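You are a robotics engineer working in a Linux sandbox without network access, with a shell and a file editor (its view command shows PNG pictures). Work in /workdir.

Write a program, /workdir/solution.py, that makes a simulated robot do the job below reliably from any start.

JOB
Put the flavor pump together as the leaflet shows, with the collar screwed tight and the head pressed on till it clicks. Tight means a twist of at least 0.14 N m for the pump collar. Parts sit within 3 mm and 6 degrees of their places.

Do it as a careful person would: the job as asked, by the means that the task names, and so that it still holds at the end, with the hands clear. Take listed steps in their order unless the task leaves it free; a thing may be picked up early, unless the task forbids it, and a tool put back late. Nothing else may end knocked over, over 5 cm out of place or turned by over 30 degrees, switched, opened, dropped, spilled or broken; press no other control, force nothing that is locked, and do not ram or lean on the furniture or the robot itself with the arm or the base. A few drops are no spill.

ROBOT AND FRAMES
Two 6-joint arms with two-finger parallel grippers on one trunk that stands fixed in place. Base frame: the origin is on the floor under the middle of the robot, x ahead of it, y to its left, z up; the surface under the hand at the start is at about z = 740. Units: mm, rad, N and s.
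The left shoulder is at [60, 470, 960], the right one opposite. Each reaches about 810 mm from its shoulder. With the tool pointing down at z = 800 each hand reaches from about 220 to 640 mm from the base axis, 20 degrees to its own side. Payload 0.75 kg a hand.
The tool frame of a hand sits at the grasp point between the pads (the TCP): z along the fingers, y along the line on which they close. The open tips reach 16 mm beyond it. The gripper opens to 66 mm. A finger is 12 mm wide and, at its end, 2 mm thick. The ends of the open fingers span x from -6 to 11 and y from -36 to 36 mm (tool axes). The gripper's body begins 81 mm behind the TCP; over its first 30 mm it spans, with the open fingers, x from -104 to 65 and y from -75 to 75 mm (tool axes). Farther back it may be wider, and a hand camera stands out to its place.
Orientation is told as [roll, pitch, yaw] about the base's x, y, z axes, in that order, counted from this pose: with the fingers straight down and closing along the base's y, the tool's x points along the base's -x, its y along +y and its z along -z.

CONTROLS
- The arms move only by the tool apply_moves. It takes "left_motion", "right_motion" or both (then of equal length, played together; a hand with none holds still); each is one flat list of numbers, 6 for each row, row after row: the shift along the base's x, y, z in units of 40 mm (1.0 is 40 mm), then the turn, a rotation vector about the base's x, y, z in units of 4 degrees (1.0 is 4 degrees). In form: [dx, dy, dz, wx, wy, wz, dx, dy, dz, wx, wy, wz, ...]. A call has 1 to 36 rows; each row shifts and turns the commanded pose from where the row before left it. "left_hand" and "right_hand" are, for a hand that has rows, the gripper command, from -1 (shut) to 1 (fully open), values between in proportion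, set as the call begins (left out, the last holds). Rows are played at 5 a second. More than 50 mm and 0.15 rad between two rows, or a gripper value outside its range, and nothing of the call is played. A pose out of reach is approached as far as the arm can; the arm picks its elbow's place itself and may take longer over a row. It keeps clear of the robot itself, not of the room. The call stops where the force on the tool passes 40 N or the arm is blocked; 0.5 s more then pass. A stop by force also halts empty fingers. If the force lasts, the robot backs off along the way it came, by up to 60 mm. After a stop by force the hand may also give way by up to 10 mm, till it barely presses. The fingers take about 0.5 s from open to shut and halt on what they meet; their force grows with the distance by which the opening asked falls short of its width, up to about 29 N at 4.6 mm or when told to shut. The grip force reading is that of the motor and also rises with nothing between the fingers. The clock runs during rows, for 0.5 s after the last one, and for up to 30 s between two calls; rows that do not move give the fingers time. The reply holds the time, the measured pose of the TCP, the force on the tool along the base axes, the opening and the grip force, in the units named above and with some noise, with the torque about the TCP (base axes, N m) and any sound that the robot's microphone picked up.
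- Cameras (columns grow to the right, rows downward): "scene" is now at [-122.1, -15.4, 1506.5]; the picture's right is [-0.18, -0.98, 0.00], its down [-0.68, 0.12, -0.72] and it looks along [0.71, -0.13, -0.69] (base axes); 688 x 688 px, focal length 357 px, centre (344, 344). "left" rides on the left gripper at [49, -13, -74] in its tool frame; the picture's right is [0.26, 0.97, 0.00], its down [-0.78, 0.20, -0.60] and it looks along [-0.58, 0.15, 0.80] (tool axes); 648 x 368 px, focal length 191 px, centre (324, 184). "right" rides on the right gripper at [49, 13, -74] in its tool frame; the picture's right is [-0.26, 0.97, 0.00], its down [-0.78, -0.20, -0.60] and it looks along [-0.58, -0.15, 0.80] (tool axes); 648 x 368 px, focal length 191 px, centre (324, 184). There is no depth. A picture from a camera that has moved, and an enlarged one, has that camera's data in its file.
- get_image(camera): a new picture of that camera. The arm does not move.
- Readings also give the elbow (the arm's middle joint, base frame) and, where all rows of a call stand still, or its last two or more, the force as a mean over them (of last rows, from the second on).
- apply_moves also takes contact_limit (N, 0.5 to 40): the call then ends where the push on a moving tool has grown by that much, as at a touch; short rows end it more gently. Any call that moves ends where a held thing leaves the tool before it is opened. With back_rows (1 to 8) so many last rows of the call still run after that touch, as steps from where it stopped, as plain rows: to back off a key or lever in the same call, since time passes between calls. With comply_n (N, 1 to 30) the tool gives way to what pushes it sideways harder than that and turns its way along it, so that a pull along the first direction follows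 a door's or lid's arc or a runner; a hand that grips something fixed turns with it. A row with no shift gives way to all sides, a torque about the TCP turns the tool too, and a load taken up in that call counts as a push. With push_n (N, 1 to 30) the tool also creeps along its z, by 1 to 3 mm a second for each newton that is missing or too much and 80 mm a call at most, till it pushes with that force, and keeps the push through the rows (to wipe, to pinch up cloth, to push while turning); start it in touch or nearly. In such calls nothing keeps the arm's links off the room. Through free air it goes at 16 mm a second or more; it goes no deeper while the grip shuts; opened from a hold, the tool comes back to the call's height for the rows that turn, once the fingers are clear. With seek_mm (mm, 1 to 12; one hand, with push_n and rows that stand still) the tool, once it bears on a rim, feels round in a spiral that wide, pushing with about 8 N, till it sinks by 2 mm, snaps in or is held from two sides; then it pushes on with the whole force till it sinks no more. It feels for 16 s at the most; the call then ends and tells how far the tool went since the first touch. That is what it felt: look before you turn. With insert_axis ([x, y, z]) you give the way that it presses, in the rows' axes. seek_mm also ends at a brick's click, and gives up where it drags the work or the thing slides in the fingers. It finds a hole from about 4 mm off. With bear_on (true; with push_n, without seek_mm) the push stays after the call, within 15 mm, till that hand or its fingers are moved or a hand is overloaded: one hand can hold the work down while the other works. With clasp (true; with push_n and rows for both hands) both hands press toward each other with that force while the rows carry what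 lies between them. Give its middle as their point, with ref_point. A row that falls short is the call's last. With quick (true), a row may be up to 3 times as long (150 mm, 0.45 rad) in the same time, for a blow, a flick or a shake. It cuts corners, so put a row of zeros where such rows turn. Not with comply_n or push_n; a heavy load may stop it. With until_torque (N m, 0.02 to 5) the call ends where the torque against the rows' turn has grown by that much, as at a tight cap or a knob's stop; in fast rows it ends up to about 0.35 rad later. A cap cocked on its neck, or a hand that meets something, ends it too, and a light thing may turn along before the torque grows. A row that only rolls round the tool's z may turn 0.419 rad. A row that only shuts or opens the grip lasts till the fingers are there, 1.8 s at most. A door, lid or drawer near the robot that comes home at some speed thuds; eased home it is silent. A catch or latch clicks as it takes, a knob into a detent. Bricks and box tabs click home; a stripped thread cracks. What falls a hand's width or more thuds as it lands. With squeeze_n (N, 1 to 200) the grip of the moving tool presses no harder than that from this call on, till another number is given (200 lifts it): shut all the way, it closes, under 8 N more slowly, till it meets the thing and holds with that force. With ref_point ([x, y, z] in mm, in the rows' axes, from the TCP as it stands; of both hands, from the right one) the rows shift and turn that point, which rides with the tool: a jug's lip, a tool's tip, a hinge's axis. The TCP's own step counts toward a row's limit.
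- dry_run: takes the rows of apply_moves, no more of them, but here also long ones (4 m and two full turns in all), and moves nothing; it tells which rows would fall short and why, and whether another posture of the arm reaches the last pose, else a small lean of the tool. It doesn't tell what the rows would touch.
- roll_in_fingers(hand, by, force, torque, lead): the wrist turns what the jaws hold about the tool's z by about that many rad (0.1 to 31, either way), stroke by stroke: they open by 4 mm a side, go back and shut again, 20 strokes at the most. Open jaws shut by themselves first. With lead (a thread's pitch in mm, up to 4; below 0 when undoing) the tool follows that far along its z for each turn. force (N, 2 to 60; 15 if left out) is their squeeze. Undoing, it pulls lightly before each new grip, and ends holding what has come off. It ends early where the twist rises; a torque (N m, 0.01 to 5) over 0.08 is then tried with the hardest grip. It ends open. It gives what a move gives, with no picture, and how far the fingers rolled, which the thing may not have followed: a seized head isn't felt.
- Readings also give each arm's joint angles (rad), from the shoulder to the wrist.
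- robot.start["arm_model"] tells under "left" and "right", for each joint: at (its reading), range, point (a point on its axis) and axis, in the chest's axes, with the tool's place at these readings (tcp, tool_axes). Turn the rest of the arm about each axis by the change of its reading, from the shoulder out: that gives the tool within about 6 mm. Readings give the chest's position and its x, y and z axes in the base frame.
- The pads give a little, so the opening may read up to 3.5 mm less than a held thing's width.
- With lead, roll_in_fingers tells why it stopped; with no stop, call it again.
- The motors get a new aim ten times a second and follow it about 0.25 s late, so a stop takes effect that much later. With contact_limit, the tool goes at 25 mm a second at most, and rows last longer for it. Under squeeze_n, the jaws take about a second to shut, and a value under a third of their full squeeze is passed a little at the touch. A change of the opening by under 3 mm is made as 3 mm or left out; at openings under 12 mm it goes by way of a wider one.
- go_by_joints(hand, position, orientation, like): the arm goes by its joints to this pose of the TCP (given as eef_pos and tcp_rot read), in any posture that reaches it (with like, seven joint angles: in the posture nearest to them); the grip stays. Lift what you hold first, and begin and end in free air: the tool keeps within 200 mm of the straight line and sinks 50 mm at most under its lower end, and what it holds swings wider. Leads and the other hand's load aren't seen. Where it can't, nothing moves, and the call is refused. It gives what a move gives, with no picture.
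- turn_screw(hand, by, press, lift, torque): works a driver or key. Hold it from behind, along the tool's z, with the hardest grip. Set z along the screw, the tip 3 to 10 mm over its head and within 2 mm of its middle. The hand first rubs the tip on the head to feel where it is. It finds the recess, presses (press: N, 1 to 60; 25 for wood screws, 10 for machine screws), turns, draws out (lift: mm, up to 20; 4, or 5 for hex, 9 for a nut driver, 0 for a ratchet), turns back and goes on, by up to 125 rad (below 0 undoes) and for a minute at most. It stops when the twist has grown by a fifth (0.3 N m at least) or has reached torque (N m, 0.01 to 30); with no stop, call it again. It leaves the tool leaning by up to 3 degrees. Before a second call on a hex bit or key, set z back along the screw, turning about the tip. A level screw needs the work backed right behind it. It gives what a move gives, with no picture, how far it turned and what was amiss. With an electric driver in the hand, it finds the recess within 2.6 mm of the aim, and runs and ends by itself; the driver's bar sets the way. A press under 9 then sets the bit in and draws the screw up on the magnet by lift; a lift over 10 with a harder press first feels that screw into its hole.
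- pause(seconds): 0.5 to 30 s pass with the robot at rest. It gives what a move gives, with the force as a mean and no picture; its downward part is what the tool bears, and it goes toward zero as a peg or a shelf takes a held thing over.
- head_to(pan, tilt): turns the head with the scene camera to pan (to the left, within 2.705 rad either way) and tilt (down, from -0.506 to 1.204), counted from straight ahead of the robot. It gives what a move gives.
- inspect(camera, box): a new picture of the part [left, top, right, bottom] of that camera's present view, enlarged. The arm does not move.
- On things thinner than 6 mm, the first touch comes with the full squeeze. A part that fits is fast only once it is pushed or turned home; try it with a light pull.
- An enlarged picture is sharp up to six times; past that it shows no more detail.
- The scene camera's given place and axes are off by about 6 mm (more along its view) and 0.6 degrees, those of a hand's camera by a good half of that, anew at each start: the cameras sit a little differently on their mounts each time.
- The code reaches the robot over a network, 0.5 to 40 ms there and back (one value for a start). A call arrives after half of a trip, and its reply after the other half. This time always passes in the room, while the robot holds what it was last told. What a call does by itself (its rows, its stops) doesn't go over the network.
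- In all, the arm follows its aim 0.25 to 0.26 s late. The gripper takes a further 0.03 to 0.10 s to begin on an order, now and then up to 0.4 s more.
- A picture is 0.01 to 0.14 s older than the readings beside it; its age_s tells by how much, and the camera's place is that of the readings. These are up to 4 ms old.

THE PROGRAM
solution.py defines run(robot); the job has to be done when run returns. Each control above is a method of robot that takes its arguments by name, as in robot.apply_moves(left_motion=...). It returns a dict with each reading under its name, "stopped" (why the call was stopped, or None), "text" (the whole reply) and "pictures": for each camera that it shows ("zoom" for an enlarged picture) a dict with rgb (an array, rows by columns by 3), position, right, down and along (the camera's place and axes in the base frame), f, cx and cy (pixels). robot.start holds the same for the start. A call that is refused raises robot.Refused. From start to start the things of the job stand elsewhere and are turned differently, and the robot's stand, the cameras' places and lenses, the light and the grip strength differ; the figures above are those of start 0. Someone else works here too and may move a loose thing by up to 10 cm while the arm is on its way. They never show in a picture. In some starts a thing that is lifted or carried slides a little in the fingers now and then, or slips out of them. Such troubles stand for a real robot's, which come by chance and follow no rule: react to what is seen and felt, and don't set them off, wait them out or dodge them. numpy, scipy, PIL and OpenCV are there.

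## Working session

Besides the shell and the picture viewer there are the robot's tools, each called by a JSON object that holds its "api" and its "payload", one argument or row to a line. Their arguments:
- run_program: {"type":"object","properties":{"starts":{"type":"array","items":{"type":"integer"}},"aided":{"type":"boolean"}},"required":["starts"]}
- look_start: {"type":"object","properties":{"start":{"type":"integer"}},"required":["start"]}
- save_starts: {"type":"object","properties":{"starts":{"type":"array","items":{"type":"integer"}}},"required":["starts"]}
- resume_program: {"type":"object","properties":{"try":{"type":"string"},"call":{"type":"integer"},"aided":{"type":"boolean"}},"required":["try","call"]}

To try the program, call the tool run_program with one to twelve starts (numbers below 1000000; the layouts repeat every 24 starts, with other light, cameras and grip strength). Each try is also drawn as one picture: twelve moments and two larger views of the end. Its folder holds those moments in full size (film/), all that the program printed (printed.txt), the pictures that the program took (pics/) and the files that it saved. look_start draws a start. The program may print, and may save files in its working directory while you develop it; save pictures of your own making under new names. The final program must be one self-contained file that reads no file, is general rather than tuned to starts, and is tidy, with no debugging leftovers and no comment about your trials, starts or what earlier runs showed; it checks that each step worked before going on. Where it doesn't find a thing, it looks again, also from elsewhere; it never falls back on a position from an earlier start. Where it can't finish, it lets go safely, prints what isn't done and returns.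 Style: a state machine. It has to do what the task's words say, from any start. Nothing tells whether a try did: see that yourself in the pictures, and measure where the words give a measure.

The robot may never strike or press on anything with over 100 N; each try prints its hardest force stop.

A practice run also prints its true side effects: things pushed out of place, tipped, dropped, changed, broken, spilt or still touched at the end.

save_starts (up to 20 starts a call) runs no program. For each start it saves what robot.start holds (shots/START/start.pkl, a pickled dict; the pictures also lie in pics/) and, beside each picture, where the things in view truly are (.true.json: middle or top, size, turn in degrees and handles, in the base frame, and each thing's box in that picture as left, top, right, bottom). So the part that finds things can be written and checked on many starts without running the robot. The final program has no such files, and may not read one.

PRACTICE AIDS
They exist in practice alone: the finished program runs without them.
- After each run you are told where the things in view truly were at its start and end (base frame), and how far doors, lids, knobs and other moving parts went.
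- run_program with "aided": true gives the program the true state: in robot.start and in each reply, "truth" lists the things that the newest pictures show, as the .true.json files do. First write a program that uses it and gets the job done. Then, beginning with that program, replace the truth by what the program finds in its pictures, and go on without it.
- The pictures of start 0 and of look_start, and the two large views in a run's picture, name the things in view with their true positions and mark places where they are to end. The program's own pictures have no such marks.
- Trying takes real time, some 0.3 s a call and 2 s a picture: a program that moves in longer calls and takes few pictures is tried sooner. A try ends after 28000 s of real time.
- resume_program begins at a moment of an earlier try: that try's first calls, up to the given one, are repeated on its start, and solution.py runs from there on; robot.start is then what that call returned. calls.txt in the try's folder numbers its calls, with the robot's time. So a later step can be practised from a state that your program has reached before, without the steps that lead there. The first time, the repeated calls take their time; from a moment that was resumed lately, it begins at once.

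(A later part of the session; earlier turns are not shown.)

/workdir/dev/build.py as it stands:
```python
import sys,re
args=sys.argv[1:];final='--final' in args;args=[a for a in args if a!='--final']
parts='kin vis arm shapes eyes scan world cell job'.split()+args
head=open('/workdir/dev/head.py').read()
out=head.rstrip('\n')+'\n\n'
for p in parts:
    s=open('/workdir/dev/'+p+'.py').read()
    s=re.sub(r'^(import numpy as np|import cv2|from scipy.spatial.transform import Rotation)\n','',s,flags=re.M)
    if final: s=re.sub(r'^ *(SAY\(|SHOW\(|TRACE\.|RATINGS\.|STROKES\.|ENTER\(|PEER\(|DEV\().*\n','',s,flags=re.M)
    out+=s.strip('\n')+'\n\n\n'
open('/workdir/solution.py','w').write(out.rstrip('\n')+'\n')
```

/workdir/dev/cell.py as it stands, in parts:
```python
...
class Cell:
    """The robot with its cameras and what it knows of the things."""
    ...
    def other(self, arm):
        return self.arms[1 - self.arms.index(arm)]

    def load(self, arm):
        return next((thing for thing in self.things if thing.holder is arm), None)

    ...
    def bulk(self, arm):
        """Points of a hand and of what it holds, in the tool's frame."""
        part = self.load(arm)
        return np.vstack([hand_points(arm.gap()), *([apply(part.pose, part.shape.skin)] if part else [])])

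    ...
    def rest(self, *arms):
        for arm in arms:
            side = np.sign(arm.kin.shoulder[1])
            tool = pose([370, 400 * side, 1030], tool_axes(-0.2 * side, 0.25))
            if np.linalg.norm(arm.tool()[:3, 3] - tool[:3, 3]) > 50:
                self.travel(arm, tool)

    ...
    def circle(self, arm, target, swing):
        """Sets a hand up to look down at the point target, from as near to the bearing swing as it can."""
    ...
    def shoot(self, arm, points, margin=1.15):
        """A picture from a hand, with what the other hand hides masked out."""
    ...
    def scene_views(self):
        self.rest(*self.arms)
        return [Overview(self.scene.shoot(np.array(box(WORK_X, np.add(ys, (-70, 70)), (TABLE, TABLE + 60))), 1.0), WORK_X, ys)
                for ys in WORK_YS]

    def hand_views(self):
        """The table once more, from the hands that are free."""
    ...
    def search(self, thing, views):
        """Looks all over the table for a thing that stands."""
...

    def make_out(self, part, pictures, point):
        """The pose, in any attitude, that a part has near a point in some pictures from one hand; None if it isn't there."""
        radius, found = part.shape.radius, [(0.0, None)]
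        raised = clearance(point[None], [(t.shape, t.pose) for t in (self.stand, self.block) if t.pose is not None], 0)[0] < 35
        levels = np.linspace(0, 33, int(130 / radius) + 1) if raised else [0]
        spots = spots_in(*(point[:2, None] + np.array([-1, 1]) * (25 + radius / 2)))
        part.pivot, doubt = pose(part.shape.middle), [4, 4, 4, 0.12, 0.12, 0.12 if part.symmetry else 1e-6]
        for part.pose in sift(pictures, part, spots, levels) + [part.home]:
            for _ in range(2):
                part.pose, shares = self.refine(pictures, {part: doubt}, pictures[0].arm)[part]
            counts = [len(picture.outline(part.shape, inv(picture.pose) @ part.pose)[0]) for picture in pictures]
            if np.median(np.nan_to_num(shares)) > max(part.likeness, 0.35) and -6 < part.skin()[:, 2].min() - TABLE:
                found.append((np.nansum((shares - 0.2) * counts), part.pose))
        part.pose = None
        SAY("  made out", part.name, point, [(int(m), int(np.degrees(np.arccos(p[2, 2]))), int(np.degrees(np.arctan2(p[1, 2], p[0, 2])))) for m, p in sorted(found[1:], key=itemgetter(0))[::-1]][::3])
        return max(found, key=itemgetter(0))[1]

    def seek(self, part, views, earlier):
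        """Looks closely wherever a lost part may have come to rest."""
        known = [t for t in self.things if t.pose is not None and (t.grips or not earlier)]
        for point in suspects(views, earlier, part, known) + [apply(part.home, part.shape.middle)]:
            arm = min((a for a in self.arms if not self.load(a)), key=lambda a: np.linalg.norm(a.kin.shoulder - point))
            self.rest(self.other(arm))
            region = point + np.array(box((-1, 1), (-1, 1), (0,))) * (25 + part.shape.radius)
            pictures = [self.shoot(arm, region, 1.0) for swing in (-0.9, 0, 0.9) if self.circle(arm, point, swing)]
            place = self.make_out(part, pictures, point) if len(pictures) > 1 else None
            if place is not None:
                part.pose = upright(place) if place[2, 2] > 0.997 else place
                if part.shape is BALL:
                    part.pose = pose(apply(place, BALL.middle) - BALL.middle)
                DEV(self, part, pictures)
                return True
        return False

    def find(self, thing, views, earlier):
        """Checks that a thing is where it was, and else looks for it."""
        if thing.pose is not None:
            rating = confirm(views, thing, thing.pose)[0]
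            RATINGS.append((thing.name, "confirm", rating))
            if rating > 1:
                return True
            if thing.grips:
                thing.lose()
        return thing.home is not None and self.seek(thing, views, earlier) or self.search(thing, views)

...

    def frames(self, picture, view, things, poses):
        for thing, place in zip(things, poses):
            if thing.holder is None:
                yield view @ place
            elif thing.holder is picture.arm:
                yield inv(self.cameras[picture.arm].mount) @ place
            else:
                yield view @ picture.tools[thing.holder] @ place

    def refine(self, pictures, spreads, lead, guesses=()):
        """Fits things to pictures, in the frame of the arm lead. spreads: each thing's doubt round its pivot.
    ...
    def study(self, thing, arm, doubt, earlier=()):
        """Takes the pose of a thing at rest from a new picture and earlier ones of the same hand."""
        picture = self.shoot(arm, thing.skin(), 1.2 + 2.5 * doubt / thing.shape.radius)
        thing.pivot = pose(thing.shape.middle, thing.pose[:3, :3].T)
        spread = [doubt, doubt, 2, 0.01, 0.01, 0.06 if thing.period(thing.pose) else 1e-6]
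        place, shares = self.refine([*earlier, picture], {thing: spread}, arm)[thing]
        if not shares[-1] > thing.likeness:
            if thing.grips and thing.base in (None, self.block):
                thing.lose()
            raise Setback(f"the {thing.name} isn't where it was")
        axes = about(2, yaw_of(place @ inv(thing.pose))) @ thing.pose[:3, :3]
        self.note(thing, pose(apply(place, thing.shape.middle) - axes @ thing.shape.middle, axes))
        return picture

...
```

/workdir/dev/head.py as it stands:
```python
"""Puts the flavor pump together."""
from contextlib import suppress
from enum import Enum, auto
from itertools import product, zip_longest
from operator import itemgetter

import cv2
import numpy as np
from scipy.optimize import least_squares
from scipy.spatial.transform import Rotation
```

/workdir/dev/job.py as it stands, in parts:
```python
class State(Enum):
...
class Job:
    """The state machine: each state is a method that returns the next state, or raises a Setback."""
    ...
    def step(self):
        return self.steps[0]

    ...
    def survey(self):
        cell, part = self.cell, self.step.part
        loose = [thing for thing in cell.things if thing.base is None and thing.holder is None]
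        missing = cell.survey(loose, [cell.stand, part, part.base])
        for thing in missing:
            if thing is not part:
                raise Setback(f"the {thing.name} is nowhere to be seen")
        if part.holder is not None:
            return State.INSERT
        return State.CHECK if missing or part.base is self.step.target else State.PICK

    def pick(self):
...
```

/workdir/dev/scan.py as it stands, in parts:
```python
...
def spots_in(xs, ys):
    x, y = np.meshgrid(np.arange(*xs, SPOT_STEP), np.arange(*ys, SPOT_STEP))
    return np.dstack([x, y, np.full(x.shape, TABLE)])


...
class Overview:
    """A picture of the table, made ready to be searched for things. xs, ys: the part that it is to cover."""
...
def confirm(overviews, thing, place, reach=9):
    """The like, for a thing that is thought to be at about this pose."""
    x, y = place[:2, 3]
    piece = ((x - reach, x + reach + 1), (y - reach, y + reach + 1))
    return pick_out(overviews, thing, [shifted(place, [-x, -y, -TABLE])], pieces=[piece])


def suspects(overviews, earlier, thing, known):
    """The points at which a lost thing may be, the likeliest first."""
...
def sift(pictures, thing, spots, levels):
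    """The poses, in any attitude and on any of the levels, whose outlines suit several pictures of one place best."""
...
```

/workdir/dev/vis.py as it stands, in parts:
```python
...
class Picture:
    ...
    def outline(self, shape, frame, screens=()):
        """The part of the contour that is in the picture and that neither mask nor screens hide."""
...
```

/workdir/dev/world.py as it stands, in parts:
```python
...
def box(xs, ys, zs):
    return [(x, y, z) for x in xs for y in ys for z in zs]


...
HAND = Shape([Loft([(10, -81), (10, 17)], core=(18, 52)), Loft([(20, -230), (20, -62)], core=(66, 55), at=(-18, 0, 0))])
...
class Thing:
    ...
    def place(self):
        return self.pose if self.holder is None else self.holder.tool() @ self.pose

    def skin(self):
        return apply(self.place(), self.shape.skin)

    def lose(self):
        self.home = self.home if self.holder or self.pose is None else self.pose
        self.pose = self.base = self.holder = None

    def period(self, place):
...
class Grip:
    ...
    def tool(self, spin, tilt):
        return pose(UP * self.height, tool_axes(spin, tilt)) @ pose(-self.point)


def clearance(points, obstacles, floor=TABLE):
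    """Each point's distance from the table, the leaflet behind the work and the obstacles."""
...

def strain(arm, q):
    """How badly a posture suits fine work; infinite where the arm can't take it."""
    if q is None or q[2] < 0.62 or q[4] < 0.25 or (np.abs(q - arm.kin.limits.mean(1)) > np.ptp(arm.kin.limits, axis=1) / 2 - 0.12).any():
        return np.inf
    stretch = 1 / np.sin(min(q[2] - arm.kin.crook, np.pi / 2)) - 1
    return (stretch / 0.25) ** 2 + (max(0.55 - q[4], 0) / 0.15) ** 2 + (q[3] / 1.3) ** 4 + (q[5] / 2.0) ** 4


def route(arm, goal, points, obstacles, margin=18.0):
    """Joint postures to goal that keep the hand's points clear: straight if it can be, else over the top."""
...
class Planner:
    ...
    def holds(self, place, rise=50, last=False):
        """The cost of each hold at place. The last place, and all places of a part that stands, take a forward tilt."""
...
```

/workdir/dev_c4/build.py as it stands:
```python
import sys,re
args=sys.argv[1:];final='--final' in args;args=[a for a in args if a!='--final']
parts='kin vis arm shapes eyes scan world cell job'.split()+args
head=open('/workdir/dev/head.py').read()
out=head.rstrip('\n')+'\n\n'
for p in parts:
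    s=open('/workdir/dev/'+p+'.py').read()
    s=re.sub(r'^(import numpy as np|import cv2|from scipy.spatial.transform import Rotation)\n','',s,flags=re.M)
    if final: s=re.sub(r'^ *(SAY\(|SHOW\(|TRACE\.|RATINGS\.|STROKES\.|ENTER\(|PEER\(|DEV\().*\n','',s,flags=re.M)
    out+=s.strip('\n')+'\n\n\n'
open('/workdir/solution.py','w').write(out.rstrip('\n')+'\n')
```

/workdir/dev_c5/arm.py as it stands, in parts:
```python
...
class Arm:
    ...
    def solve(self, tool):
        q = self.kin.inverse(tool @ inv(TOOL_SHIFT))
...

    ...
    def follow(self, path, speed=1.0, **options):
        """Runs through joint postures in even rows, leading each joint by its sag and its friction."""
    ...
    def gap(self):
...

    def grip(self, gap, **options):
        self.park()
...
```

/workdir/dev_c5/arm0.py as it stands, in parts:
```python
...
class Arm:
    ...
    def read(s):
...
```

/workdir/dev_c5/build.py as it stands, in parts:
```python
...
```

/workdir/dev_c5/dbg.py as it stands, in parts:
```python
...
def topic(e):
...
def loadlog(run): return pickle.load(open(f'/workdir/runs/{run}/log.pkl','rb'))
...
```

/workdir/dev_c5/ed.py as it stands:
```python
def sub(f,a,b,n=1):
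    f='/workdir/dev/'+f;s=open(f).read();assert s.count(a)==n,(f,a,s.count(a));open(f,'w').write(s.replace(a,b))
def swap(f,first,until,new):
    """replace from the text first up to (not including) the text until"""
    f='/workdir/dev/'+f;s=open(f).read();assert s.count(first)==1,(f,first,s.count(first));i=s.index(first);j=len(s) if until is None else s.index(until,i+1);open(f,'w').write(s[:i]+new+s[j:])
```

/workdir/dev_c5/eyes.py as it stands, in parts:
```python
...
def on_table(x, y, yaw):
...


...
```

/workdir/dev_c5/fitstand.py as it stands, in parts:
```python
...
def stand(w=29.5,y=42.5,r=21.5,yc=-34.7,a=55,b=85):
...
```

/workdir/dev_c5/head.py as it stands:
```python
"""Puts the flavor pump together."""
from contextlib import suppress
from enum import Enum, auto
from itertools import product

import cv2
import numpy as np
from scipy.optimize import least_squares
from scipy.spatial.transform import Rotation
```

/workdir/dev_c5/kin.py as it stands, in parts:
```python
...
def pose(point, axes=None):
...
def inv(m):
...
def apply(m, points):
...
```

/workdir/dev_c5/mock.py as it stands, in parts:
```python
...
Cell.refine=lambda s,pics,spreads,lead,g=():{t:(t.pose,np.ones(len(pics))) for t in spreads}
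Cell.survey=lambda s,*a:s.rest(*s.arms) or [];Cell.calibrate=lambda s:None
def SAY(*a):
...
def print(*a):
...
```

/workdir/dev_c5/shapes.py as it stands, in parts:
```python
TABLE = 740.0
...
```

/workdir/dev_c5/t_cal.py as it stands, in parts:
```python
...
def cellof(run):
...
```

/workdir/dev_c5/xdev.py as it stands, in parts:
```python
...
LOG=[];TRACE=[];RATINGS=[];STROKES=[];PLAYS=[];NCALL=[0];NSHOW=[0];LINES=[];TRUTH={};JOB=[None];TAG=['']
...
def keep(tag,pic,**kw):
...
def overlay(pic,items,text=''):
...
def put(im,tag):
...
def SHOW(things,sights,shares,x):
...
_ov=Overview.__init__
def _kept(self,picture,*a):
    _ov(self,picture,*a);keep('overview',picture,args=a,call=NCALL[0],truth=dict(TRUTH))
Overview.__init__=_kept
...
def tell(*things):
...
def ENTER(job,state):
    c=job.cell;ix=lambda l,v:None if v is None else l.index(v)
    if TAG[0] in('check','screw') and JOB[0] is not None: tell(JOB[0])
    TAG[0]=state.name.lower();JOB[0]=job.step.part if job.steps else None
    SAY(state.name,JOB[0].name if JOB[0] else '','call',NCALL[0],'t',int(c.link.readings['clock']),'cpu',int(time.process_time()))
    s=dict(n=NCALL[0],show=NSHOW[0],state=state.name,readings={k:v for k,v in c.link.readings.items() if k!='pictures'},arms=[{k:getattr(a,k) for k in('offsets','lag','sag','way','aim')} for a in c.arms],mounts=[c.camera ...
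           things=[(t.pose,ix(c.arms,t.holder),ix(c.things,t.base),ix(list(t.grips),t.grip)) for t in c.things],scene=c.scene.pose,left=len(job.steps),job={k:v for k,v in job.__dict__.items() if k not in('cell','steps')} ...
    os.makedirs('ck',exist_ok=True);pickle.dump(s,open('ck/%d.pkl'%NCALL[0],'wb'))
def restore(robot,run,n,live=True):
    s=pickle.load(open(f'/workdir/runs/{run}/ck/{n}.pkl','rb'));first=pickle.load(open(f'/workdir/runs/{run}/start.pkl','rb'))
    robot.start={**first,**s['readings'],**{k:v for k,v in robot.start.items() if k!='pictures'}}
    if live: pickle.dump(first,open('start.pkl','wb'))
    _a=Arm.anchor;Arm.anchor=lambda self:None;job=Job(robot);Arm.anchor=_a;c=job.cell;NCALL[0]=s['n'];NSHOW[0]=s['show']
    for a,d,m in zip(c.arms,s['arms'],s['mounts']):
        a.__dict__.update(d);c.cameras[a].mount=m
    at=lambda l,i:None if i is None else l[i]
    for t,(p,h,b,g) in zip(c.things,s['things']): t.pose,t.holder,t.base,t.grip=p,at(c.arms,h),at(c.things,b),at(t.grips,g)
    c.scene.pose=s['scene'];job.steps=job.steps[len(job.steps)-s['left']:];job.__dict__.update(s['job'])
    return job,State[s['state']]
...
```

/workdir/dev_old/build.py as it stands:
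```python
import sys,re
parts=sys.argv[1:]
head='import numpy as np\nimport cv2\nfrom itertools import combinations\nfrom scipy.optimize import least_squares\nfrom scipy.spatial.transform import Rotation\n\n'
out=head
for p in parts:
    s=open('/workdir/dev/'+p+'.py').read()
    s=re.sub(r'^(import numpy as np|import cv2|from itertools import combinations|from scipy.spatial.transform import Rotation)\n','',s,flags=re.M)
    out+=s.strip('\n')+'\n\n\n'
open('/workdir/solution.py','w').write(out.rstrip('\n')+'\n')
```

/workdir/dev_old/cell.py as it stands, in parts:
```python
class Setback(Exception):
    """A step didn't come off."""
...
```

```bash
cd /workdir/dev; cat > /tmp/e.py <<'E'
exec(open('/workdir/dev/ed.py').read())
swap('cell.py','    def make_out(self','    def frames(','''    def make_out(self, part, pictures, point):
        """Finds a part near a point, in any attitude, in some pictures from one hand; False if it isn't there."""
        radius, obstacles, found = part.shape.radius, self.obstacles(), [(0.0, None)]
        raised = clearance(point[None], self.obstacles(*self.things[2:]), floor=0)[0] < 35
        levels = np.linspace(0, 33, int(130 / radius) + 1) if raised else [0]
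        spots = spots_in(*(point[:2, None] + np.array([-1, 1]) * (25 + radius / 2)))
        doubt = [4, 4, 4] + [0.12 if free else 1e-6 for free in (part is not self.ball, part is not self.ball, part.symmetry)]
        part.pivot = pose(part.shape.middle)
        for start in [part.home, *sift(pictures, part, spots, levels)]:
            part.pose = start
            for _ in range(2):
                part.pose, shares = self.refine(pictures, {part: doubt}, pictures[0].arm)[part]
            counts = [len(picture.outline(part.shape, inv(picture.pose) @ part.pose)[0]) for picture in pictures]
            if np.median(np.nan_to_num(shares)) > max(part.likeness, 0.35) and (start is part.home or not buried(part.skin(), obstacles)):
                found.append((np.nansum((shares - 0.2) * counts), part.pose))
        part.pose = max(found, key=itemgetter(0))[1]
        DEV(self, part, pictures, point, found)
        return part.pose is not None

    def seek(self, part, views, earlier):
        """Looks closely wherever a lost part may have come to rest."""
        known = [t for t in self.things if t.pose is not None and (t.grips or not earlier)]
        for point in suspects(views, earlier, part, known) + [apply(part.home, part.shape.middle)]:
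            arm = min((a for a in self.arms if not self.load(a)), key=lambda a: np.linalg.norm(a.kin.shoulder - point))
            self.rest(self.other(arm))
            region = point + np.array(box((-1, 1), (-1, 1), (0,))) * (25 + part.shape.radius)
            pictures = [self.shoot(arm, region, 1.0) for swing in (-0.9, 0, 0.9) if self.circle(arm, point, swing)]
            if len(pictures) > 1 and self.make_out(part, pictures, point):
                return True
        return False

    def find(self, thing, views, earlier=()):
        return thing.home is not None and self.seek(thing, views, earlier) or self.search(thing, views)

    def survey(self, things, needed):
        """Checks that the things are where they were, and else looks for them; for those needed, also from the hands.

        Returns the needed things that are missing.
        """
        views = self.scene_views()
        missing = [thing for thing in things if thing.pose is None or confirm(views, thing, thing.pose)[0] < 1]
        RATINGS.extend((thing.name, "confirm", confirm(views, thing, thing.pose)[0]) for thing in things if thing.pose is not None)
        for thing in missing:
            thing.lose()
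        missing = [thing for thing in missing if not self.find(thing, views, thing.seen) and thing in needed]
        for thing in self.things:
            if thing.pose is not None and thing.holder is None:
                thing.seen = views
        views = self.hand_views() if missing else []
        return [thing for thing in missing if not self.find(thing, views)]

''')
sub('cell.py','''            if thing.grips and thing.base in (None, self.block):
                thing.lose()
''','''            thing.lose()
''')
sub('world.py','''        self.home = self.home if self.holder or self.pose is None else self.pose
        self.pose = self.base = self.holder = None
''','''        """Forgets where a part is. The stand and the block keep their poses, which their riders go by."""
        if self.grips and self.pose is not None:
            self.home = self.home if self.holder else self.pose
            self.pose = self.base = self.holder = None
''')
sub('world.py','''def strain(arm, q):''','''def buried(points, obstacles):
    """Whether some of the points lie well inside the table or the obstacles."""
    return points[:, 2].min() < TABLE - 6 or any(shape.holds(apply(inv(place), points), 5).any() for shape, place in obstacles)


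def strain(arm, q):''')
sub('job.py','''        return State.CHECK if missing or part.base is self.step.target else State.PICK
''','''        if missing or np.linalg.norm(part.pose[:3, 3] - apply(cell.stand.pose, self.step.seat)) < 12:
            return State.CHECK
        return State.PICK
''')
sub('xdev.py','''NAMES={''','''_mo=Cell.make_out
def _quiet(*a):
    global SHOW
    s=SHOW;SHOW=lambda *a:None
    try: return _mo(*a)
    finally: SHOW=s
Cell.make_out=_quiet
def DEV(c,part,pics,point,found):
    f=sorted(found[1:],key=lambda f:-f[0]);seen=[]
    for m,p in f:
        k=(int(m),int(np.degrees(np.arccos(min(p[2,2],1)))),int(np.degrees(np.arctan2(p[1,2],p[0,2]))),int(np.degrees(np.arctan2(p[2,1],-p[2,0]))%90))
        if not any(abs(k[1]-s[1])+abs(k[2]-s[2])*(k[1]>8)<10 for s in seen): seen.append(k)
    SAY('  made out',NSHOW[0],part.name,point,None if part.pose is None else apply(part.pose,part.shape.middle),seen[:4]);tell(part)
    for p in pics: keep('seek',p,name=part.name,point=point,truth=dict(TRUTH),n=NSHOW[0],call=NCALL[0],poses={t.name:t.pose for t in c.things},home=part.home)
    put(np.hstack([overlay(p,[] if part.pose is None else [(part.shape,inv(p.pose)@part.pose)],'%d seek %s'%(NSHOW[0],part.name)) for p in pics]),'seek')
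NAMES={''')
sub('xdev.py',"ix(list(t.grips),t.grip)) for t in c.things],","ix(list(t.grips),t.grip)) for t in c.things],homes=[(t.home,[v.logged for v in t.seen]) for t in c.things],")
sub('xdev.py',"keep('overview',picture,args=a,call=NCALL[0],truth=dict(TRUTH))","keep('overview',picture,args=a,call=NCALL[0],truth=dict(TRUTH));self.logged=(RUNNAME[0],NCALL[0],len(LOG)-1)")
sub('xdev.py',"LOG=[];","RUNNAME=[None];LOG=[];")
sub('xdev.py',"    c.scene.pose=s['scene'];","""    logs={};made={}
    def view(key):
        key=(key[0] or run,*key[1:])
        if key not in made:
            e=logs.setdefault(key[0],None) or logs.update({key[0]:pickle.load(open(f'/workdir/runs/{key[0]}/log.pkl','rb'))}) or logs[key[0]];e=e['log'][key[2]]
            v=made[key]=Overview.__new__(Overview);_ov(v,Picture(dict(rgb=cv2.imdecode(e['png'],1),f=e['f'],cx=e['centre'][0]+.5,cy=e['centre'][1]+.5,position=e['pose'][:3,3],right=e['pose'][:3,0],down=e['pose'][:3,1],along=e['pose'][:3,2])),*e['args']);v.logged=key
        return made[key]
    for t,(h,seen) in zip(c.things,s.get('homes',[])): t.home,t.seen=h,[view(k) for k in seen]
    c.scene.pose=s['scene'];""")
E
python3 /tmp/e.py; cat > xslip.py <<'E'
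DROPS={'jar':3};STOP_AFTER='jar';RNG=[None]
_travel=Cell.travel
def _slipping(self,arm,tool):
    part=self.load(arm)
    if RNG[0] is None: RNG[0]=np.random.default_rng(int(abs(self.link.robot.start['left_eef_pos'][0]+self.scene.pose[0,3])*100))
    if part and TAG[0]=='insert' and DROPS.get(part.name,0)>0:
        DROPS[part.name]-=1
        path=route(arm,arm.solve(tool),self.bulk(arm),self.obstacles()+[(HAND,self.other(arm).tool())]);f=RNG[0].uniform(0,.85);k=int(f*len(path))
        if k: arm.follow(path[:k])
        SAY('  drop',part.name,f,apply(part.place(),part.shape.middle),part.skin()[:,2].min()-TABLE)
        arm.grip(min(arm.gap()+12,66));arm.grip(0);raise Setback('dropped on purpose')
    _travel(self,arm,tool)
Cell.travel=_slipping
_check=Job.check
def _checked(self):
    name=self.step.part.name;s=_check(self)
    return State.FINISH if name==STOP_AFTER and s is State.SURVEY else s
Job.check=_checked
E
sed -i 's/s.rest(\*s.arms) or \[\]/s.rest(*s.arms) or []/' mock.py; python3 mock.py 0 2 | cut -c1-400
cat > t_loc.py <<'E'
exec(open('/workdir/dev/t_cal.py').read())
def DEV(c,part,pics,point,found):
    f=sorted(found[1:],key=lambda f:-f[0]);seen=[]
    for m,p in f:
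        k=(int(m),int(np.degrees(np.arccos(min(p[2,2],1)))),int(np.degrees(np.arctan2(p[1,2],p[0,2]))),int(np.degrees(np.arctan2(p[2,1],-p[2,0]))%90))
        if not any(abs(k[1]-s[1])+abs(k[2]-s[2])*(k[1]>8)<10 for s in seen): seen.append(k)
    print('  ',None if part.pose is None else apply(part.pose,part.shape.middle).round(),seen[:4])
if __name__=='__main__':
  rng=np.random.default_rng(0);ims=[]
  for name in sys.argv[1:]:
   for s in (48,49,50,52,55,57):
    L=loadlog(f'027_start{s}')['log'];c=cellof(f'027_start{s}');t=next(t for t in c.things if t.name==name)
    es=[e for e in L if e['tag']=='close' and e['name']==name]
    if len(es)<2: continue
    pics=[topic(e) for e in es];u=es[-1]['truth'][NAMES[name]];m=np.array(u['centre']);t.home=on_table(300,300,0)
    for p in pics: p.arm=c.arms[0];p.tools={c.arms[0]:p.pose}
    print(s,name,m,u['tilt'],end='');c.make_out(t,pics,m+rng.uniform(-15,15,3))
E
export OMP_NUM_THREADS=1 OPENBLAS_NUM_THREADS=1; (python3 t_loc.py jar collar > /tmp/o1 2>&1 &  python3 t_loc.py spring "dose ring" head > /tmp/o2 2>&1; wait); cat /tmp/o1 /tmp/o2
```

```text
0 jar L6/50 | bar R8/55 | bal R7/25 | spr R6/50 | plu R6/50 | col L10/50 | sw L10/50/40 | rin L9/45 | cup L2/30 | hea R8/50 q2 0.70 INSERT collar q4 0.31 SCREW collar 8s
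2 jar L13/55 | bar R5/40 | bal R4/15 | spr R3/40 | plu R2/40 | col L0/20* | col R6/40 | sw R6/40/50 | rin R4/40 | cup R2/30 | hea R4/40 q2 0.83 INSERT jar q4 0.28 INSERT jar 14s
48 jar [554. 171. 795.] 65   [571. 153. 787.] [(148, 114, -35, 44), (139, 64, 144, 44)]
49 jar [501. 136. 768.] 90   [499. 138. 767.] [(158, 90, 143, 0), (128, 90, -36, 89)]
50 jar [529. 186. 777.] 90   [533. 181. 777.] [(134, 89, 125, 45), (117, 89, -55, 43)]
52 jar [533. 153. 777.] 90   [534. 155. 777.] [(136, 89, 161, 44), (116, 86, -18, 46)]
55 jar [562.  93. 792.] 0   [566.  97. 793.] [(131, 0, -89, 82)]
57 jar [430. -30. 768.] 90   [428. -25. 768.] [(141, 90, -106, 0), (120, 89, 73, 89), (60, 96, 69, 87)]
48 collar [499. 207. 757.] 0   [498. 202. 761.] [(303, 0, -102, 12), (257, 179, 80, 80)]
49 collar [559. 247. 757.] 0   [555. 249. 760.] [(279, 0, -39, 9), (227, 179, 139, 49)]
50 collar [455. 110. 757.] 0   [458. 105. 759.] [(284, 0, -177, 87), (261, 179, 4, 4)]
52 collar [500. 251. 757.] 0   [499. 252. 760.] [(286, 0, -36, 66), (247, 179, 145, 55)]
55 collar [465. 108. 757.] 0   [467. 112. 760.] [(295, 0, -131, 41), (265, 179, 50, 50)]
57 collar [508.  99. 757.] 0   [504. 105. 759.] [(303, 0, 71, 18), (270, 179, -107, 72)]
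48 spring [ 637. -235.  781.] 0   [ 661. -246.  761.] [(27, 33, 176, 3)]
49 spring [ 434. -164.  759.] 0   [ 434. -160.  757.] [(92, 0, -168, 78), (45, 9, -115, 85), (44, 26, -115, 85), (19, 47, -107, 0)]
50 spring [ 459. -250.  749.] 90   [ 462. -251.  743.] [(58, 87, -153, 0)]
52 spring [ 600. -261.  793.] 0   [ 610. -275.  760.] [(20, 33, -131, 9)]
55 spring [ 590. -264.  781.] 0   [ 597. -258.  780.] [(84, 0, 144, 35), (35, 44, 169, 0)]
57 spring [ 486. -213.  749.] 90   [ 490. -204.  745.] [(58, 88, -135, 0)]
48 dose ring [441. -81. 747.] 180   [438. -86. 749.] [(278, 0, 139, 71)]
49 dose ring [ 413. -170.  747.] 180   [ 412. -168.  749.] [(277, 0, 118, 1)]
50 dose ring [372. -77. 750.] 90   [373. -81. 753.] [(254, 90, -131, 89), (179, 89, 48, 89)]
52 dose ring [ 560. -124.  747.] 0   [ 562. -122.  748.] [(260, 0, 152, 87)]
55 dose ring [ 458. -163.  747.] 0   [ 487. -133.  748.] [(138, 0, 133, 76)]
57 dose ring [ 460. -177.  747.] 0   [ 461. -172.  749.] [(278, 0, 126, 83)]
48 head [ 401. -318.  754.] 0   [ 394. -321.  757.] [(150, 0, 78, 89)]
49 head [ 420. -230.  751.] 82   [ 419. -228.  754.] [(159, 82, -109, 7)]
50 head [ 484. -303.  754.] 0   [ 483. -309.  755.] [(163, 0, -15, 43)]
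52 head [ 403. -276.  754.] 0   [ 405. -274.  755.] [(141, 0, -29, 19)]
55 head [ 365. -308.  754.] 0   [ 362. -321.  756.] [(164, 0, 23, 37)]
57 head [ 383. -349.  754.] 180   [ 386. -346.  756.] [(156, 179, 53, 88)]
```

```bash
cd /workdir/dev; python3 build.py xdev xslip
```

```text
(no output)
```

{"api": "run_program", "payload": {
  "starts": [96,97,98,99,100,101,102,103,105,107],
  "aided": true
}}

```text
start 96: the program did not end by itself; ended at 72 s after 28 calls; force stops 0; side effects: none; picture: runs/029_start96/film.png
truly, at the start (base frame, mm): pump stand middle [537.0, 1.0, 755.0], turned -89.0 degrees; square pump jar middle [621.0, 121.0, 792.0], turned -82.0 degrees; pump barrel middle [565.0, -218.0, 801.0], turned -62.0 degrees; return spring middle [589.0, -262.0, 781.0], turned -62.0 degrees; pump plunger middle [610.0, -302.0, 800.0], turned -62.0 degrees; dose ring middle [406.0, -75.0, 747.0], turned -78.0 degrees; dosing cup middle [458.0, 155.0, 766.0], turned -104.0 degrees; pump collar middle [538.0, 179.0, 757.0], turned -117.0 degrees; pump head middle [383.0, -293.0, 754.0], turned -10.0 degrees; drying block middle [598.0, -280.0, 757.0], turned -62.0 degrees
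truly, at the end (base frame, mm): pump stand middle [537.0, 1.0, 755.0], turned -89.0 degrees; square pump jar middle [621.0, 121.0, 792.0], turned -82.0 degrees; pump barrel middle [565.0, -218.0, 801.0], turned -62.0 degrees; return spring middle [589.0, -262.0, 781.0], turned -62.0 degrees; pump plunger middle [610.0, -302.0, 800.0], turned -62.0 degrees; dose ring middle [406.0, -75.0, 747.0], turned -78.0 degrees; dosing cup middle [458.0, 155.0, 766.0], turned -104.0 degrees; pump collar middle [538.0, 179.0, 757.0], turned -117.0 degrees; pump head middle [383.0, -293.0, 754.0], turned -10.0 degrees; hub cap middle [468.0, 445.0, 748.0], turned -90.0 degrees; wing nut middle [463.0, 515.0, 750.0], turned -20.0 degrees; crank grip middle [543.0, 460.0, 760.0], turned -90.0 degrees; wing nut middle [463.0, 590.0, 750.0], turned -70.0 degrees; drying block middle [598.0, -280.0, 757.0], turned -62.0 degrees; churn crank middle [545.0, 562.0, 754.0], turned -85.0 degrees; churn bridge middle [628.0, 515.0, 746.0], turned -93.0 degrees

start 97: the program did not end by itself; ended at 83 s after 28 calls; force stops 0; side effects: none; picture: runs/029_start97/film.png
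truly, at the start (base frame, mm): pump stand middle [500.0, -46.0, 755.0], turned -112.0 degrees; square pump jar middle [580.0, 109.0, 792.0], turned -79.0 degrees; pump barrel middle [572.0, -201.0, 801.0], turned -59.0 degrees; return spring middle [598.0, -244.0, 781.0], turned -59.0 degrees; pump plunger middle [621.0, -282.0, 800.0], turned -59.0 degrees; dose ring middle [347.0, -132.0, 747.0], turned -117.0 degrees; dosing cup middle [490.0, 105.0, 766.0], turned -90.0 degrees; pump collar middle [547.0, 199.0, 757.0], turned -126.0 degrees; pump head middle [419.0, -275.0, 754.0], turned 6.0 degrees; drying block middle [608.0, -261.0, 757.0], turned -59.0 degrees
truly, at the end (base frame, mm): pump stand middle [500.0, -46.0, 755.0], turned -112.0 degrees; square pump jar middle [580.0, 109.0, 792.0], turned -79.0 degrees; pump barrel middle [572.0, -201.0, 801.0], turned -59.0 degrees; return spring middle [598.0, -244.0, 781.0], turned -59.0 degrees; pump plunger middle [621.0, -282.0, 800.0], turned -59.0 degrees; dose ring middle [347.0, -132.0, 747.0], turned -117.0 degrees; dosing cup middle [490.0, 105.0, 766.0], turned -90.0 degrees; pump collar middle [547.0, 199.0, 757.0], turned -126.0 degrees; pump head middle [419.0, -275.0, 754.0], turned 6.0 degrees; hub cap middle [468.0, 445.0, 748.0], turned -90.0 degrees; wing nut middle [463.0, 515.0, 750.0], turned -20.0 degrees; crank grip middle [543.0, 460.0, 760.0], turned -90.0 degrees; wing nut middle [463.0, 590.0, 750.0], turned -70.0 degrees; churn crank middle [545.0, 562.0, 754.0], turned -85.0 degrees; drying block middle [608.0, -261.0, 757.0], turned -59.0 degrees; churn bridge middle [628.0, 515.0, 746.0], turned -93.0 degrees

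start 98: the simulator could not run this start; take another

start 99: the simulator could not run this start; take another

start 100: the program ran to its end; ended at 578 s after 175 calls; force stops 0; side effects: none; picture: runs/029_start100/film.png
truly, at the start (base frame, mm): pump stand middle [505.0, -16.0, 755.0], turned -60.0 degrees; square pump jar middle [624.0, 132.0, 792.0], turned -64.0 degrees; pump barrel middle [618.0, -237.0, 801.0], turned -109.0 degrees; return spring middle [601.0, -284.0, 781.0], turned -109.0 degrees; pump plunger middle [586.0, -326.0, 800.0], turned -109.0 degrees; dose ring middle [565.0, -157.0, 747.0], turned -115.0 degrees; dosing cup middle [434.0, 162.0, 766.0], turned -111.0 degrees; pump collar middle [495.0, 251.0, 757.0], turned -74.0 degrees; pump head middle [352.0, -268.0, 754.0], turned -5.0 degrees; drying block middle [595.0, -303.0, 757.0], turned -109.0 degrees
truly, at the end (base frame, mm): pump stand middle [505.0, -16.0, 755.0], turned -60.0 degrees; square pump jar middle [692.0, 187.0, 768.0], turned -72.0 degrees; pump barrel middle [618.0, -237.0, 801.0], turned -109.0 degrees; return spring middle [601.0, -284.0, 781.0], turned -109.0 degrees; pump plunger middle [586.0, -326.0, 800.0], turned -109.0 degrees; dose ring middle [565.0, -157.0, 747.0], turned -115.0 degrees; dosing cup middle [434.0, 162.0, 766.0], turned -111.0 degrees; pump collar middle [495.0, 251.0, 757.0], turned -74.0 degrees; pump head middle [352.0, -268.0, 754.0], turned -5.0 degrees; hub cap middle [468.0, 445.0, 748.0], turned -90.0 degrees; wing nut middle [463.0, 515.0, 750.0], turned -20.0 degrees; crank grip middle [543.0, 460.0, 760.0], turned -90.0 degrees; wing nut middle [463.0, 590.0, 750.0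], turned -70.0 degrees; drying block middle [595.0, -303.0, 757.0], turned -109.0 degrees; churn crank middle [545.0, 562.0, 754.0], turned -85.0 degrees; churn bridge middle [628.0, 515.0, 746.0], turned -93.0 degrees
Setback: the jar isn't where it was
Setback: the left arm was stopped
Setback: dropped on purpose
Setback: no hand can take the jar to its place
Setback: no hand can take the jar to its place
Setback: no hand can take the jar to its place
Setback: no hand can take the jar to its place
Setback: no hand can take the jar to its place
Not done: jar into the square pocket; barrel into the jar; ball into the barrel; spring into the barrel; plunger into the barrel; collar screwed on; dose ring onto the stem; cup into the round pocket; head pressed on

start 101: the program ran to its end; ended at 707 s after 268 calls; force stops 0; side effects: none; picture: runs/029_start101/film.png
truly, at the start (base frame, mm): pump stand middle [522.0, -63.0, 755.0], turned -65.0 degrees; square pump jar middle [561.0, 102.0, 792.0], turned -85.0 degrees; pump barrel middle [601.0, -198.0, 801.0], turned -106.0 degrees; return spring middle [587.0, -246.0, 781.0], turned -106.0 degrees; pump plunger middle [574.0, -289.0, 800.0], turned -106.0 degrees; dose ring middle [463.0, -180.0, 747.0], turned -127.0 degrees; dosing cup middle [476.0, 189.0, 766.0], turned -64.0 degrees; pump collar middle [508.0, 266.0, 757.0], turned -116.0 degrees; pump head middle [455.0, -277.0, 754.0], turned -33.0 degrees; drying block middle [581.0, -265.0, 757.0], turned -106.0 degrees
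truly, at the end (base frame, mm): pump stand middle [522.0, -63.0, 755.0], turned -65.0 degrees; square pump jar middle [560.0, -46.0, 800.0], turned 115.0 degrees; pump barrel middle [601.0, -198.0, 801.0], turned -106.0 degrees; return spring middle [587.0, -246.0, 781.0], turned -106.0 degrees; pump plunger middle [574.0, -289.0, 800.0], turned -106.0 degrees; dose ring middle [463.0, -180.0, 747.0], turned -127.0 degrees; dosing cup middle [468.0, 223.0, 766.0], turned -41.0 degrees; pump collar middle [508.0, 266.0, 757.0], turned -116.0 degrees; pump head middle [455.0, -277.0, 754.0], turned -33.0 degrees; hub cap middle [468.0, 445.0, 748.0], turned -90.0 degrees; wing nut middle [463.0, 515.0, 750.0], turned -20.0 degrees; crank grip middle [543.0, 460.0, 760.0], turned -90.0 degrees; wing nut middle [463.0, 590.0, 750.0], turned -70.0 degrees; drying block middle [581.0, -265.0, 757.0], turned -106.0 degrees; churn crank middle [545.0, 562.0, 754.0], turned -85.0 degrees; churn bridge middle [628.0, 515.0, 746.0], turned -93.0 degrees
Setback: dropped on purpose
Setback: dropped on purpose
Setback: dropped on purpose
The pump is put together.

start 102: the program ran to its end; ended at 941 s after 358 calls; force stops 0; side effects: none; picture: runs/029_start102/film.png
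truly, at the start (base frame, mm): pump stand middle [502.0, -62.0, 755.0], turned -75.0 degrees; square pump jar middle [580.0, 80.0, 792.0], turned -77.0 degrees; pump barrel middle [572.0, -224.0, 801.0], turned -94.0 degrees; return spring middle [568.0, -274.0, 781.0], turned -94.0 degrees; pump plunger middle [565.0, -319.0, 800.0], turned -94.0 degrees; dose ring middle [402.0, -190.0, 747.0], turned -87.0 degrees; dosing cup middle [360.0, 42.0, 766.0], turned -77.0 degrees; pump collar middle [542.0, 237.0, 757.0], turned -124.0 degrees; pump head middle [429.0, -300.0, 754.0], turned -29.0 degrees; drying block middle [567.0, -294.0, 757.0], turned -94.0 degrees; hub cap middle [468.0, 445.0, 748.0], turned -90.0 degrees
truly, at the end (base frame, mm): pump stand middle [502.0, -63.0, 755.0], turned -75.0 degrees; square pump jar middle [542.0, -51.0, 800.0], turned 16.0 degrees; pump barrel middle [572.0, -224.0, 801.0], turned -94.0 degrees; valve ball middle [562.0, -364.0, 776.0], turned -94.0 degrees; return spring middle [568.0, -274.0, 781.0], turned -94.0 degrees; pump plunger middle [565.0, -319.0, 800.0], turned -94.0 degrees; dose ring middle [402.0, -190.0, 747.0], turned -87.0 degrees; dosing cup middle [360.0, 42.0, 766.0], turned -77.0 degrees; pump collar middle [542.0, 237.0, 757.0], turned -124.0 degrees; pump head middle [429.0, -300.0, 754.0], turned -29.0 degrees; hub cap middle [468.0, 445.0, 748.0], turned -90.0 degrees; wing nut middle [463.0, 515.0, 750.0], turned -20.0 degrees; crank grip middle [543.0, 460.0, 760.0], turned -90.0 degrees; drying block middle [567.0, -294.0, 757.0], turned -94.0 degrees; wing nut middle [463.0, 590.0, 750.0], turned -70.0 degrees; churn crank middle [545.0, 562.0, 754.0], turned -85.0 degrees
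Setback: dropped on purpose
Setback: no hand can take the jar to its place
Setback: dropped on purpose
Setback: dropped on purpose
Setback: the left arm was stopped
The pump is put together.

start 103: the program ran to its end; ended at 1018 s after 280 calls; force stops 0; side effects: none; picture: runs/029_start103/film.png
truly, at the start (base frame, mm): pump stand middle [496.0, -33.0, 755.0], turned -96.0 degrees; square pump jar middle [563.0, 93.0, 792.0], turned -94.0 degrees; pump barrel middle [566.0, -229.0, 801.0], turned -71.0 degrees; return spring middle [582.0, -276.0, 781.0], turned -71.0 degrees; pump plunger middle [597.0, -319.0, 800.0], turned -71.0 degrees; dose ring middle [458.0, -163.0, 747.0], turned -130.0 degrees; dosing cup middle [386.0, 80.0, 766.0], turned -83.0 degrees; pump collar middle [474.0, 91.0, 757.0], turned -90.0 degrees; pump head middle [365.0, -308.0, 754.0], turned -22.0 degrees; drying block middle [589.0, -295.0, 757.0], turned -71.0 degrees; flavor pump leaflet middle [766.0, -22.0, 873.0], turned -89.0 degrees
truly, at the end (base frame, mm): pump stand middle [496.0, -33.0, 755.0], turned -96.0 degrees; square pump jar middle [528.0, -17.0, 822.0], turned -80.0 degrees; pump barrel middle [566.0, -229.0, 801.0], turned -71.0 degrees; return spring middle [582.0, -276.0, 781.0], turned -71.0 degrees; pump plunger middle [597.0, -319.0, 800.0], turned -71.0 degrees; dose ring middle [458.0, -163.0, 747.0], turned -130.0 degrees; dosing cup middle [386.0, 80.0, 766.0], turned -83.0 degrees; pump collar middle [474.0, 91.0, 757.0], turned -90.0 degrees; pump head middle [365.0, -308.0, 754.0], turned -22.0 degrees; hub cap middle [468.0, 445.0, 748.0], turned -90.0 degrees; wing nut middle [463.0, 515.0, 750.0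], turned -20.0 degrees; crank grip middle [543.0, 460.0, 760.0], turned -90.0 degrees; wing nut middle [463.0, 590.0, 750.0], turned -70.0 degrees; drying block middle [589.0, -295.0, 757.0], turned -71.0 degrees; churn crank middle [545.0, 562.0, 754.0], turned -85.0 degrees; churn bridge middle [628.0, 515.0, 746.0], turned -93.0 degrees
Setback: dropped on purpose
Setback: no hand can take the jar to its place
Setback: no hand can take the jar to its place
Setback: no hand can take the jar to its place
Setback: no hand can take the jar to its place
Setback: no hand can take the jar to its place
Setback: no hand can take the jar to its place
Setback: no hand can take the jar to its place
Not done: jar into the square pocket; barrel into the jar; ball into the barrel; spring into the barrel; plunger into the barrel; collar screwed on; dose ring onto the stem; cup into the round pocket; head pressed on

start 105: the simulator could not run this start; take another

start 107: the program ran to its end; ended at 661 s after 279 calls; force stops 0; side effects: none; picture: runs/029_start107/film.png
truly, at the start (base frame, mm): pump stand middle [563.0, -48.0, 755.0], turned -66.0 degrees; square pump jar middle [669.0, 111.0, 792.0], turned -50.0 degrees; pump barrel middle [568.0, -197.0, 801.0], turned -59.0 degrees; return spring middle [594.0, -240.0, 781.0], turned -59.0 degrees; pump plunger middle [617.0, -278.0, 800.0], turned -59.0 degrees; dose ring middle [397.0, -82.0, 747.0], turned -123.0 degrees; dosing cup middle [482.0, 180.0, 766.0], turned -68.0 degrees; pump collar middle [661.0, 208.0, 757.0], turned -76.0 degrees; pump head middle [424.0, -331.0, 754.0], turned -15.0 degrees; churn tub middle [513.0, 750.0, 828.0], turned -90.0 degrees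; wing nut middle [463.0, 590.0, 750.0], turned -70.0 degrees; drying block middle [604.0, -257.0, 757.0], turned -59.0 degrees; wing nut middle [463.0, 515.0, 750.0], turned -20.0 degrees; churn crank middle [545.0, 562.0, 754.0], turned -85.0 degrees; hub cap middle [468.0, 445.0, 748.0], turned -90.0 degrees; crank grip middle [543.0, 460.0, 760.0], turned -90.0 degrees
truly, at the end (base frame, mm): pump stand middle [563.0, -48.0, 755.0], turned -66.0 degrees; square pump jar middle [324.0, 0.0, 768.0], turned 90.0 degrees; pump barrel middle [568.0, -197.0, 801.0], turned -59.0 degrees; return spring middle [594.0, -240.0, 781.0], turned -59.0 degrees; pump plunger middle [617.0, -278.0, 800.0], turned -59.0 degrees; dose ring middle [397.0, -82.0, 747.0], turned -123.0 degrees; dosing cup middle [482.0, 180.0, 766.0], turned -68.0 degrees; pump collar middle [661.0, 208.0, 757.0], turned -76.0 degrees; pump head middle [424.0, -331.0, 754.0], turned -15.0 degrees; hub cap middle [468.0, 445.0, 748.0], turned -90.0 degrees; wing nut middle [463.0, 515.0, 750.0], turned -20.0 degrees; crank grip middle [543.0, 460.0, 760.0], turned -90.0 degrees; wing nut middle [463.0, 590.0, 750.0], turned -70.0 degrees; churn crank middle [545.0, 562.0, 754.0], turned -85.0 degrees; drying block middle [604.0, -257.0, 757.0], turned -59.0 degrees; churn bridge middle [628.0, 515.0, 746.0], turned -93.0 degrees
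Setback: dropped on purpose
Setback: the right arm was stopped
Setback: the right arm was stopped
Setback: the right arm was stopped
Setback: the right arm was stopped
Setback: the right arm was stopped
Setback: the right arm was stopped
Setback: the right arm was stopped
Not done: jar into the square pocket; barrel into the jar; ball into the barrel; spring into the barrel; plunger into the barrel; collar screwed on; dose ring onto the stem; cup into the round pocket; head pressed on
```

```bash
cd /workdir; free -m | head -2; nproc; df -h /workdir | tail -1; du -sh runs; ls runs | grep 029; for s in 96 97; do echo "== $s"; cat runs/029_start$s/say.txt runs/029_start$s/printed.txt; tail -2 runs/029_start$s/calls.txt | cut -c1-200; ls runs/029_start$s; done
```

```text
               total        used        free      shared  buff/cache   available
Mem:            3984         385        3563          13         265        3598
2
/dev/vda        252G  6.0G   76G   8% /
4.5G	runs
029_start100
029_start101
029_start102
029_start103
029_start105
029_start107
029_start96
029_start97
029_start98
029_start99
== 96
CALIBRATE jar call 2 t 1 cpu 0
27 72.3 s inspect
28 72.5 s inspect
calls.txt
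ck
film
film.png
pics
printed.txt
say.txt
solution.py
start.pkl
== 97
CALIBRATE jar call 2 t 1 cpu 0
27 82.8 s inspect
28 82.9 s inspect
calls.txt
ck
film
film.png
pics
printed.txt
say.txt
solution.py
start.pkl
```

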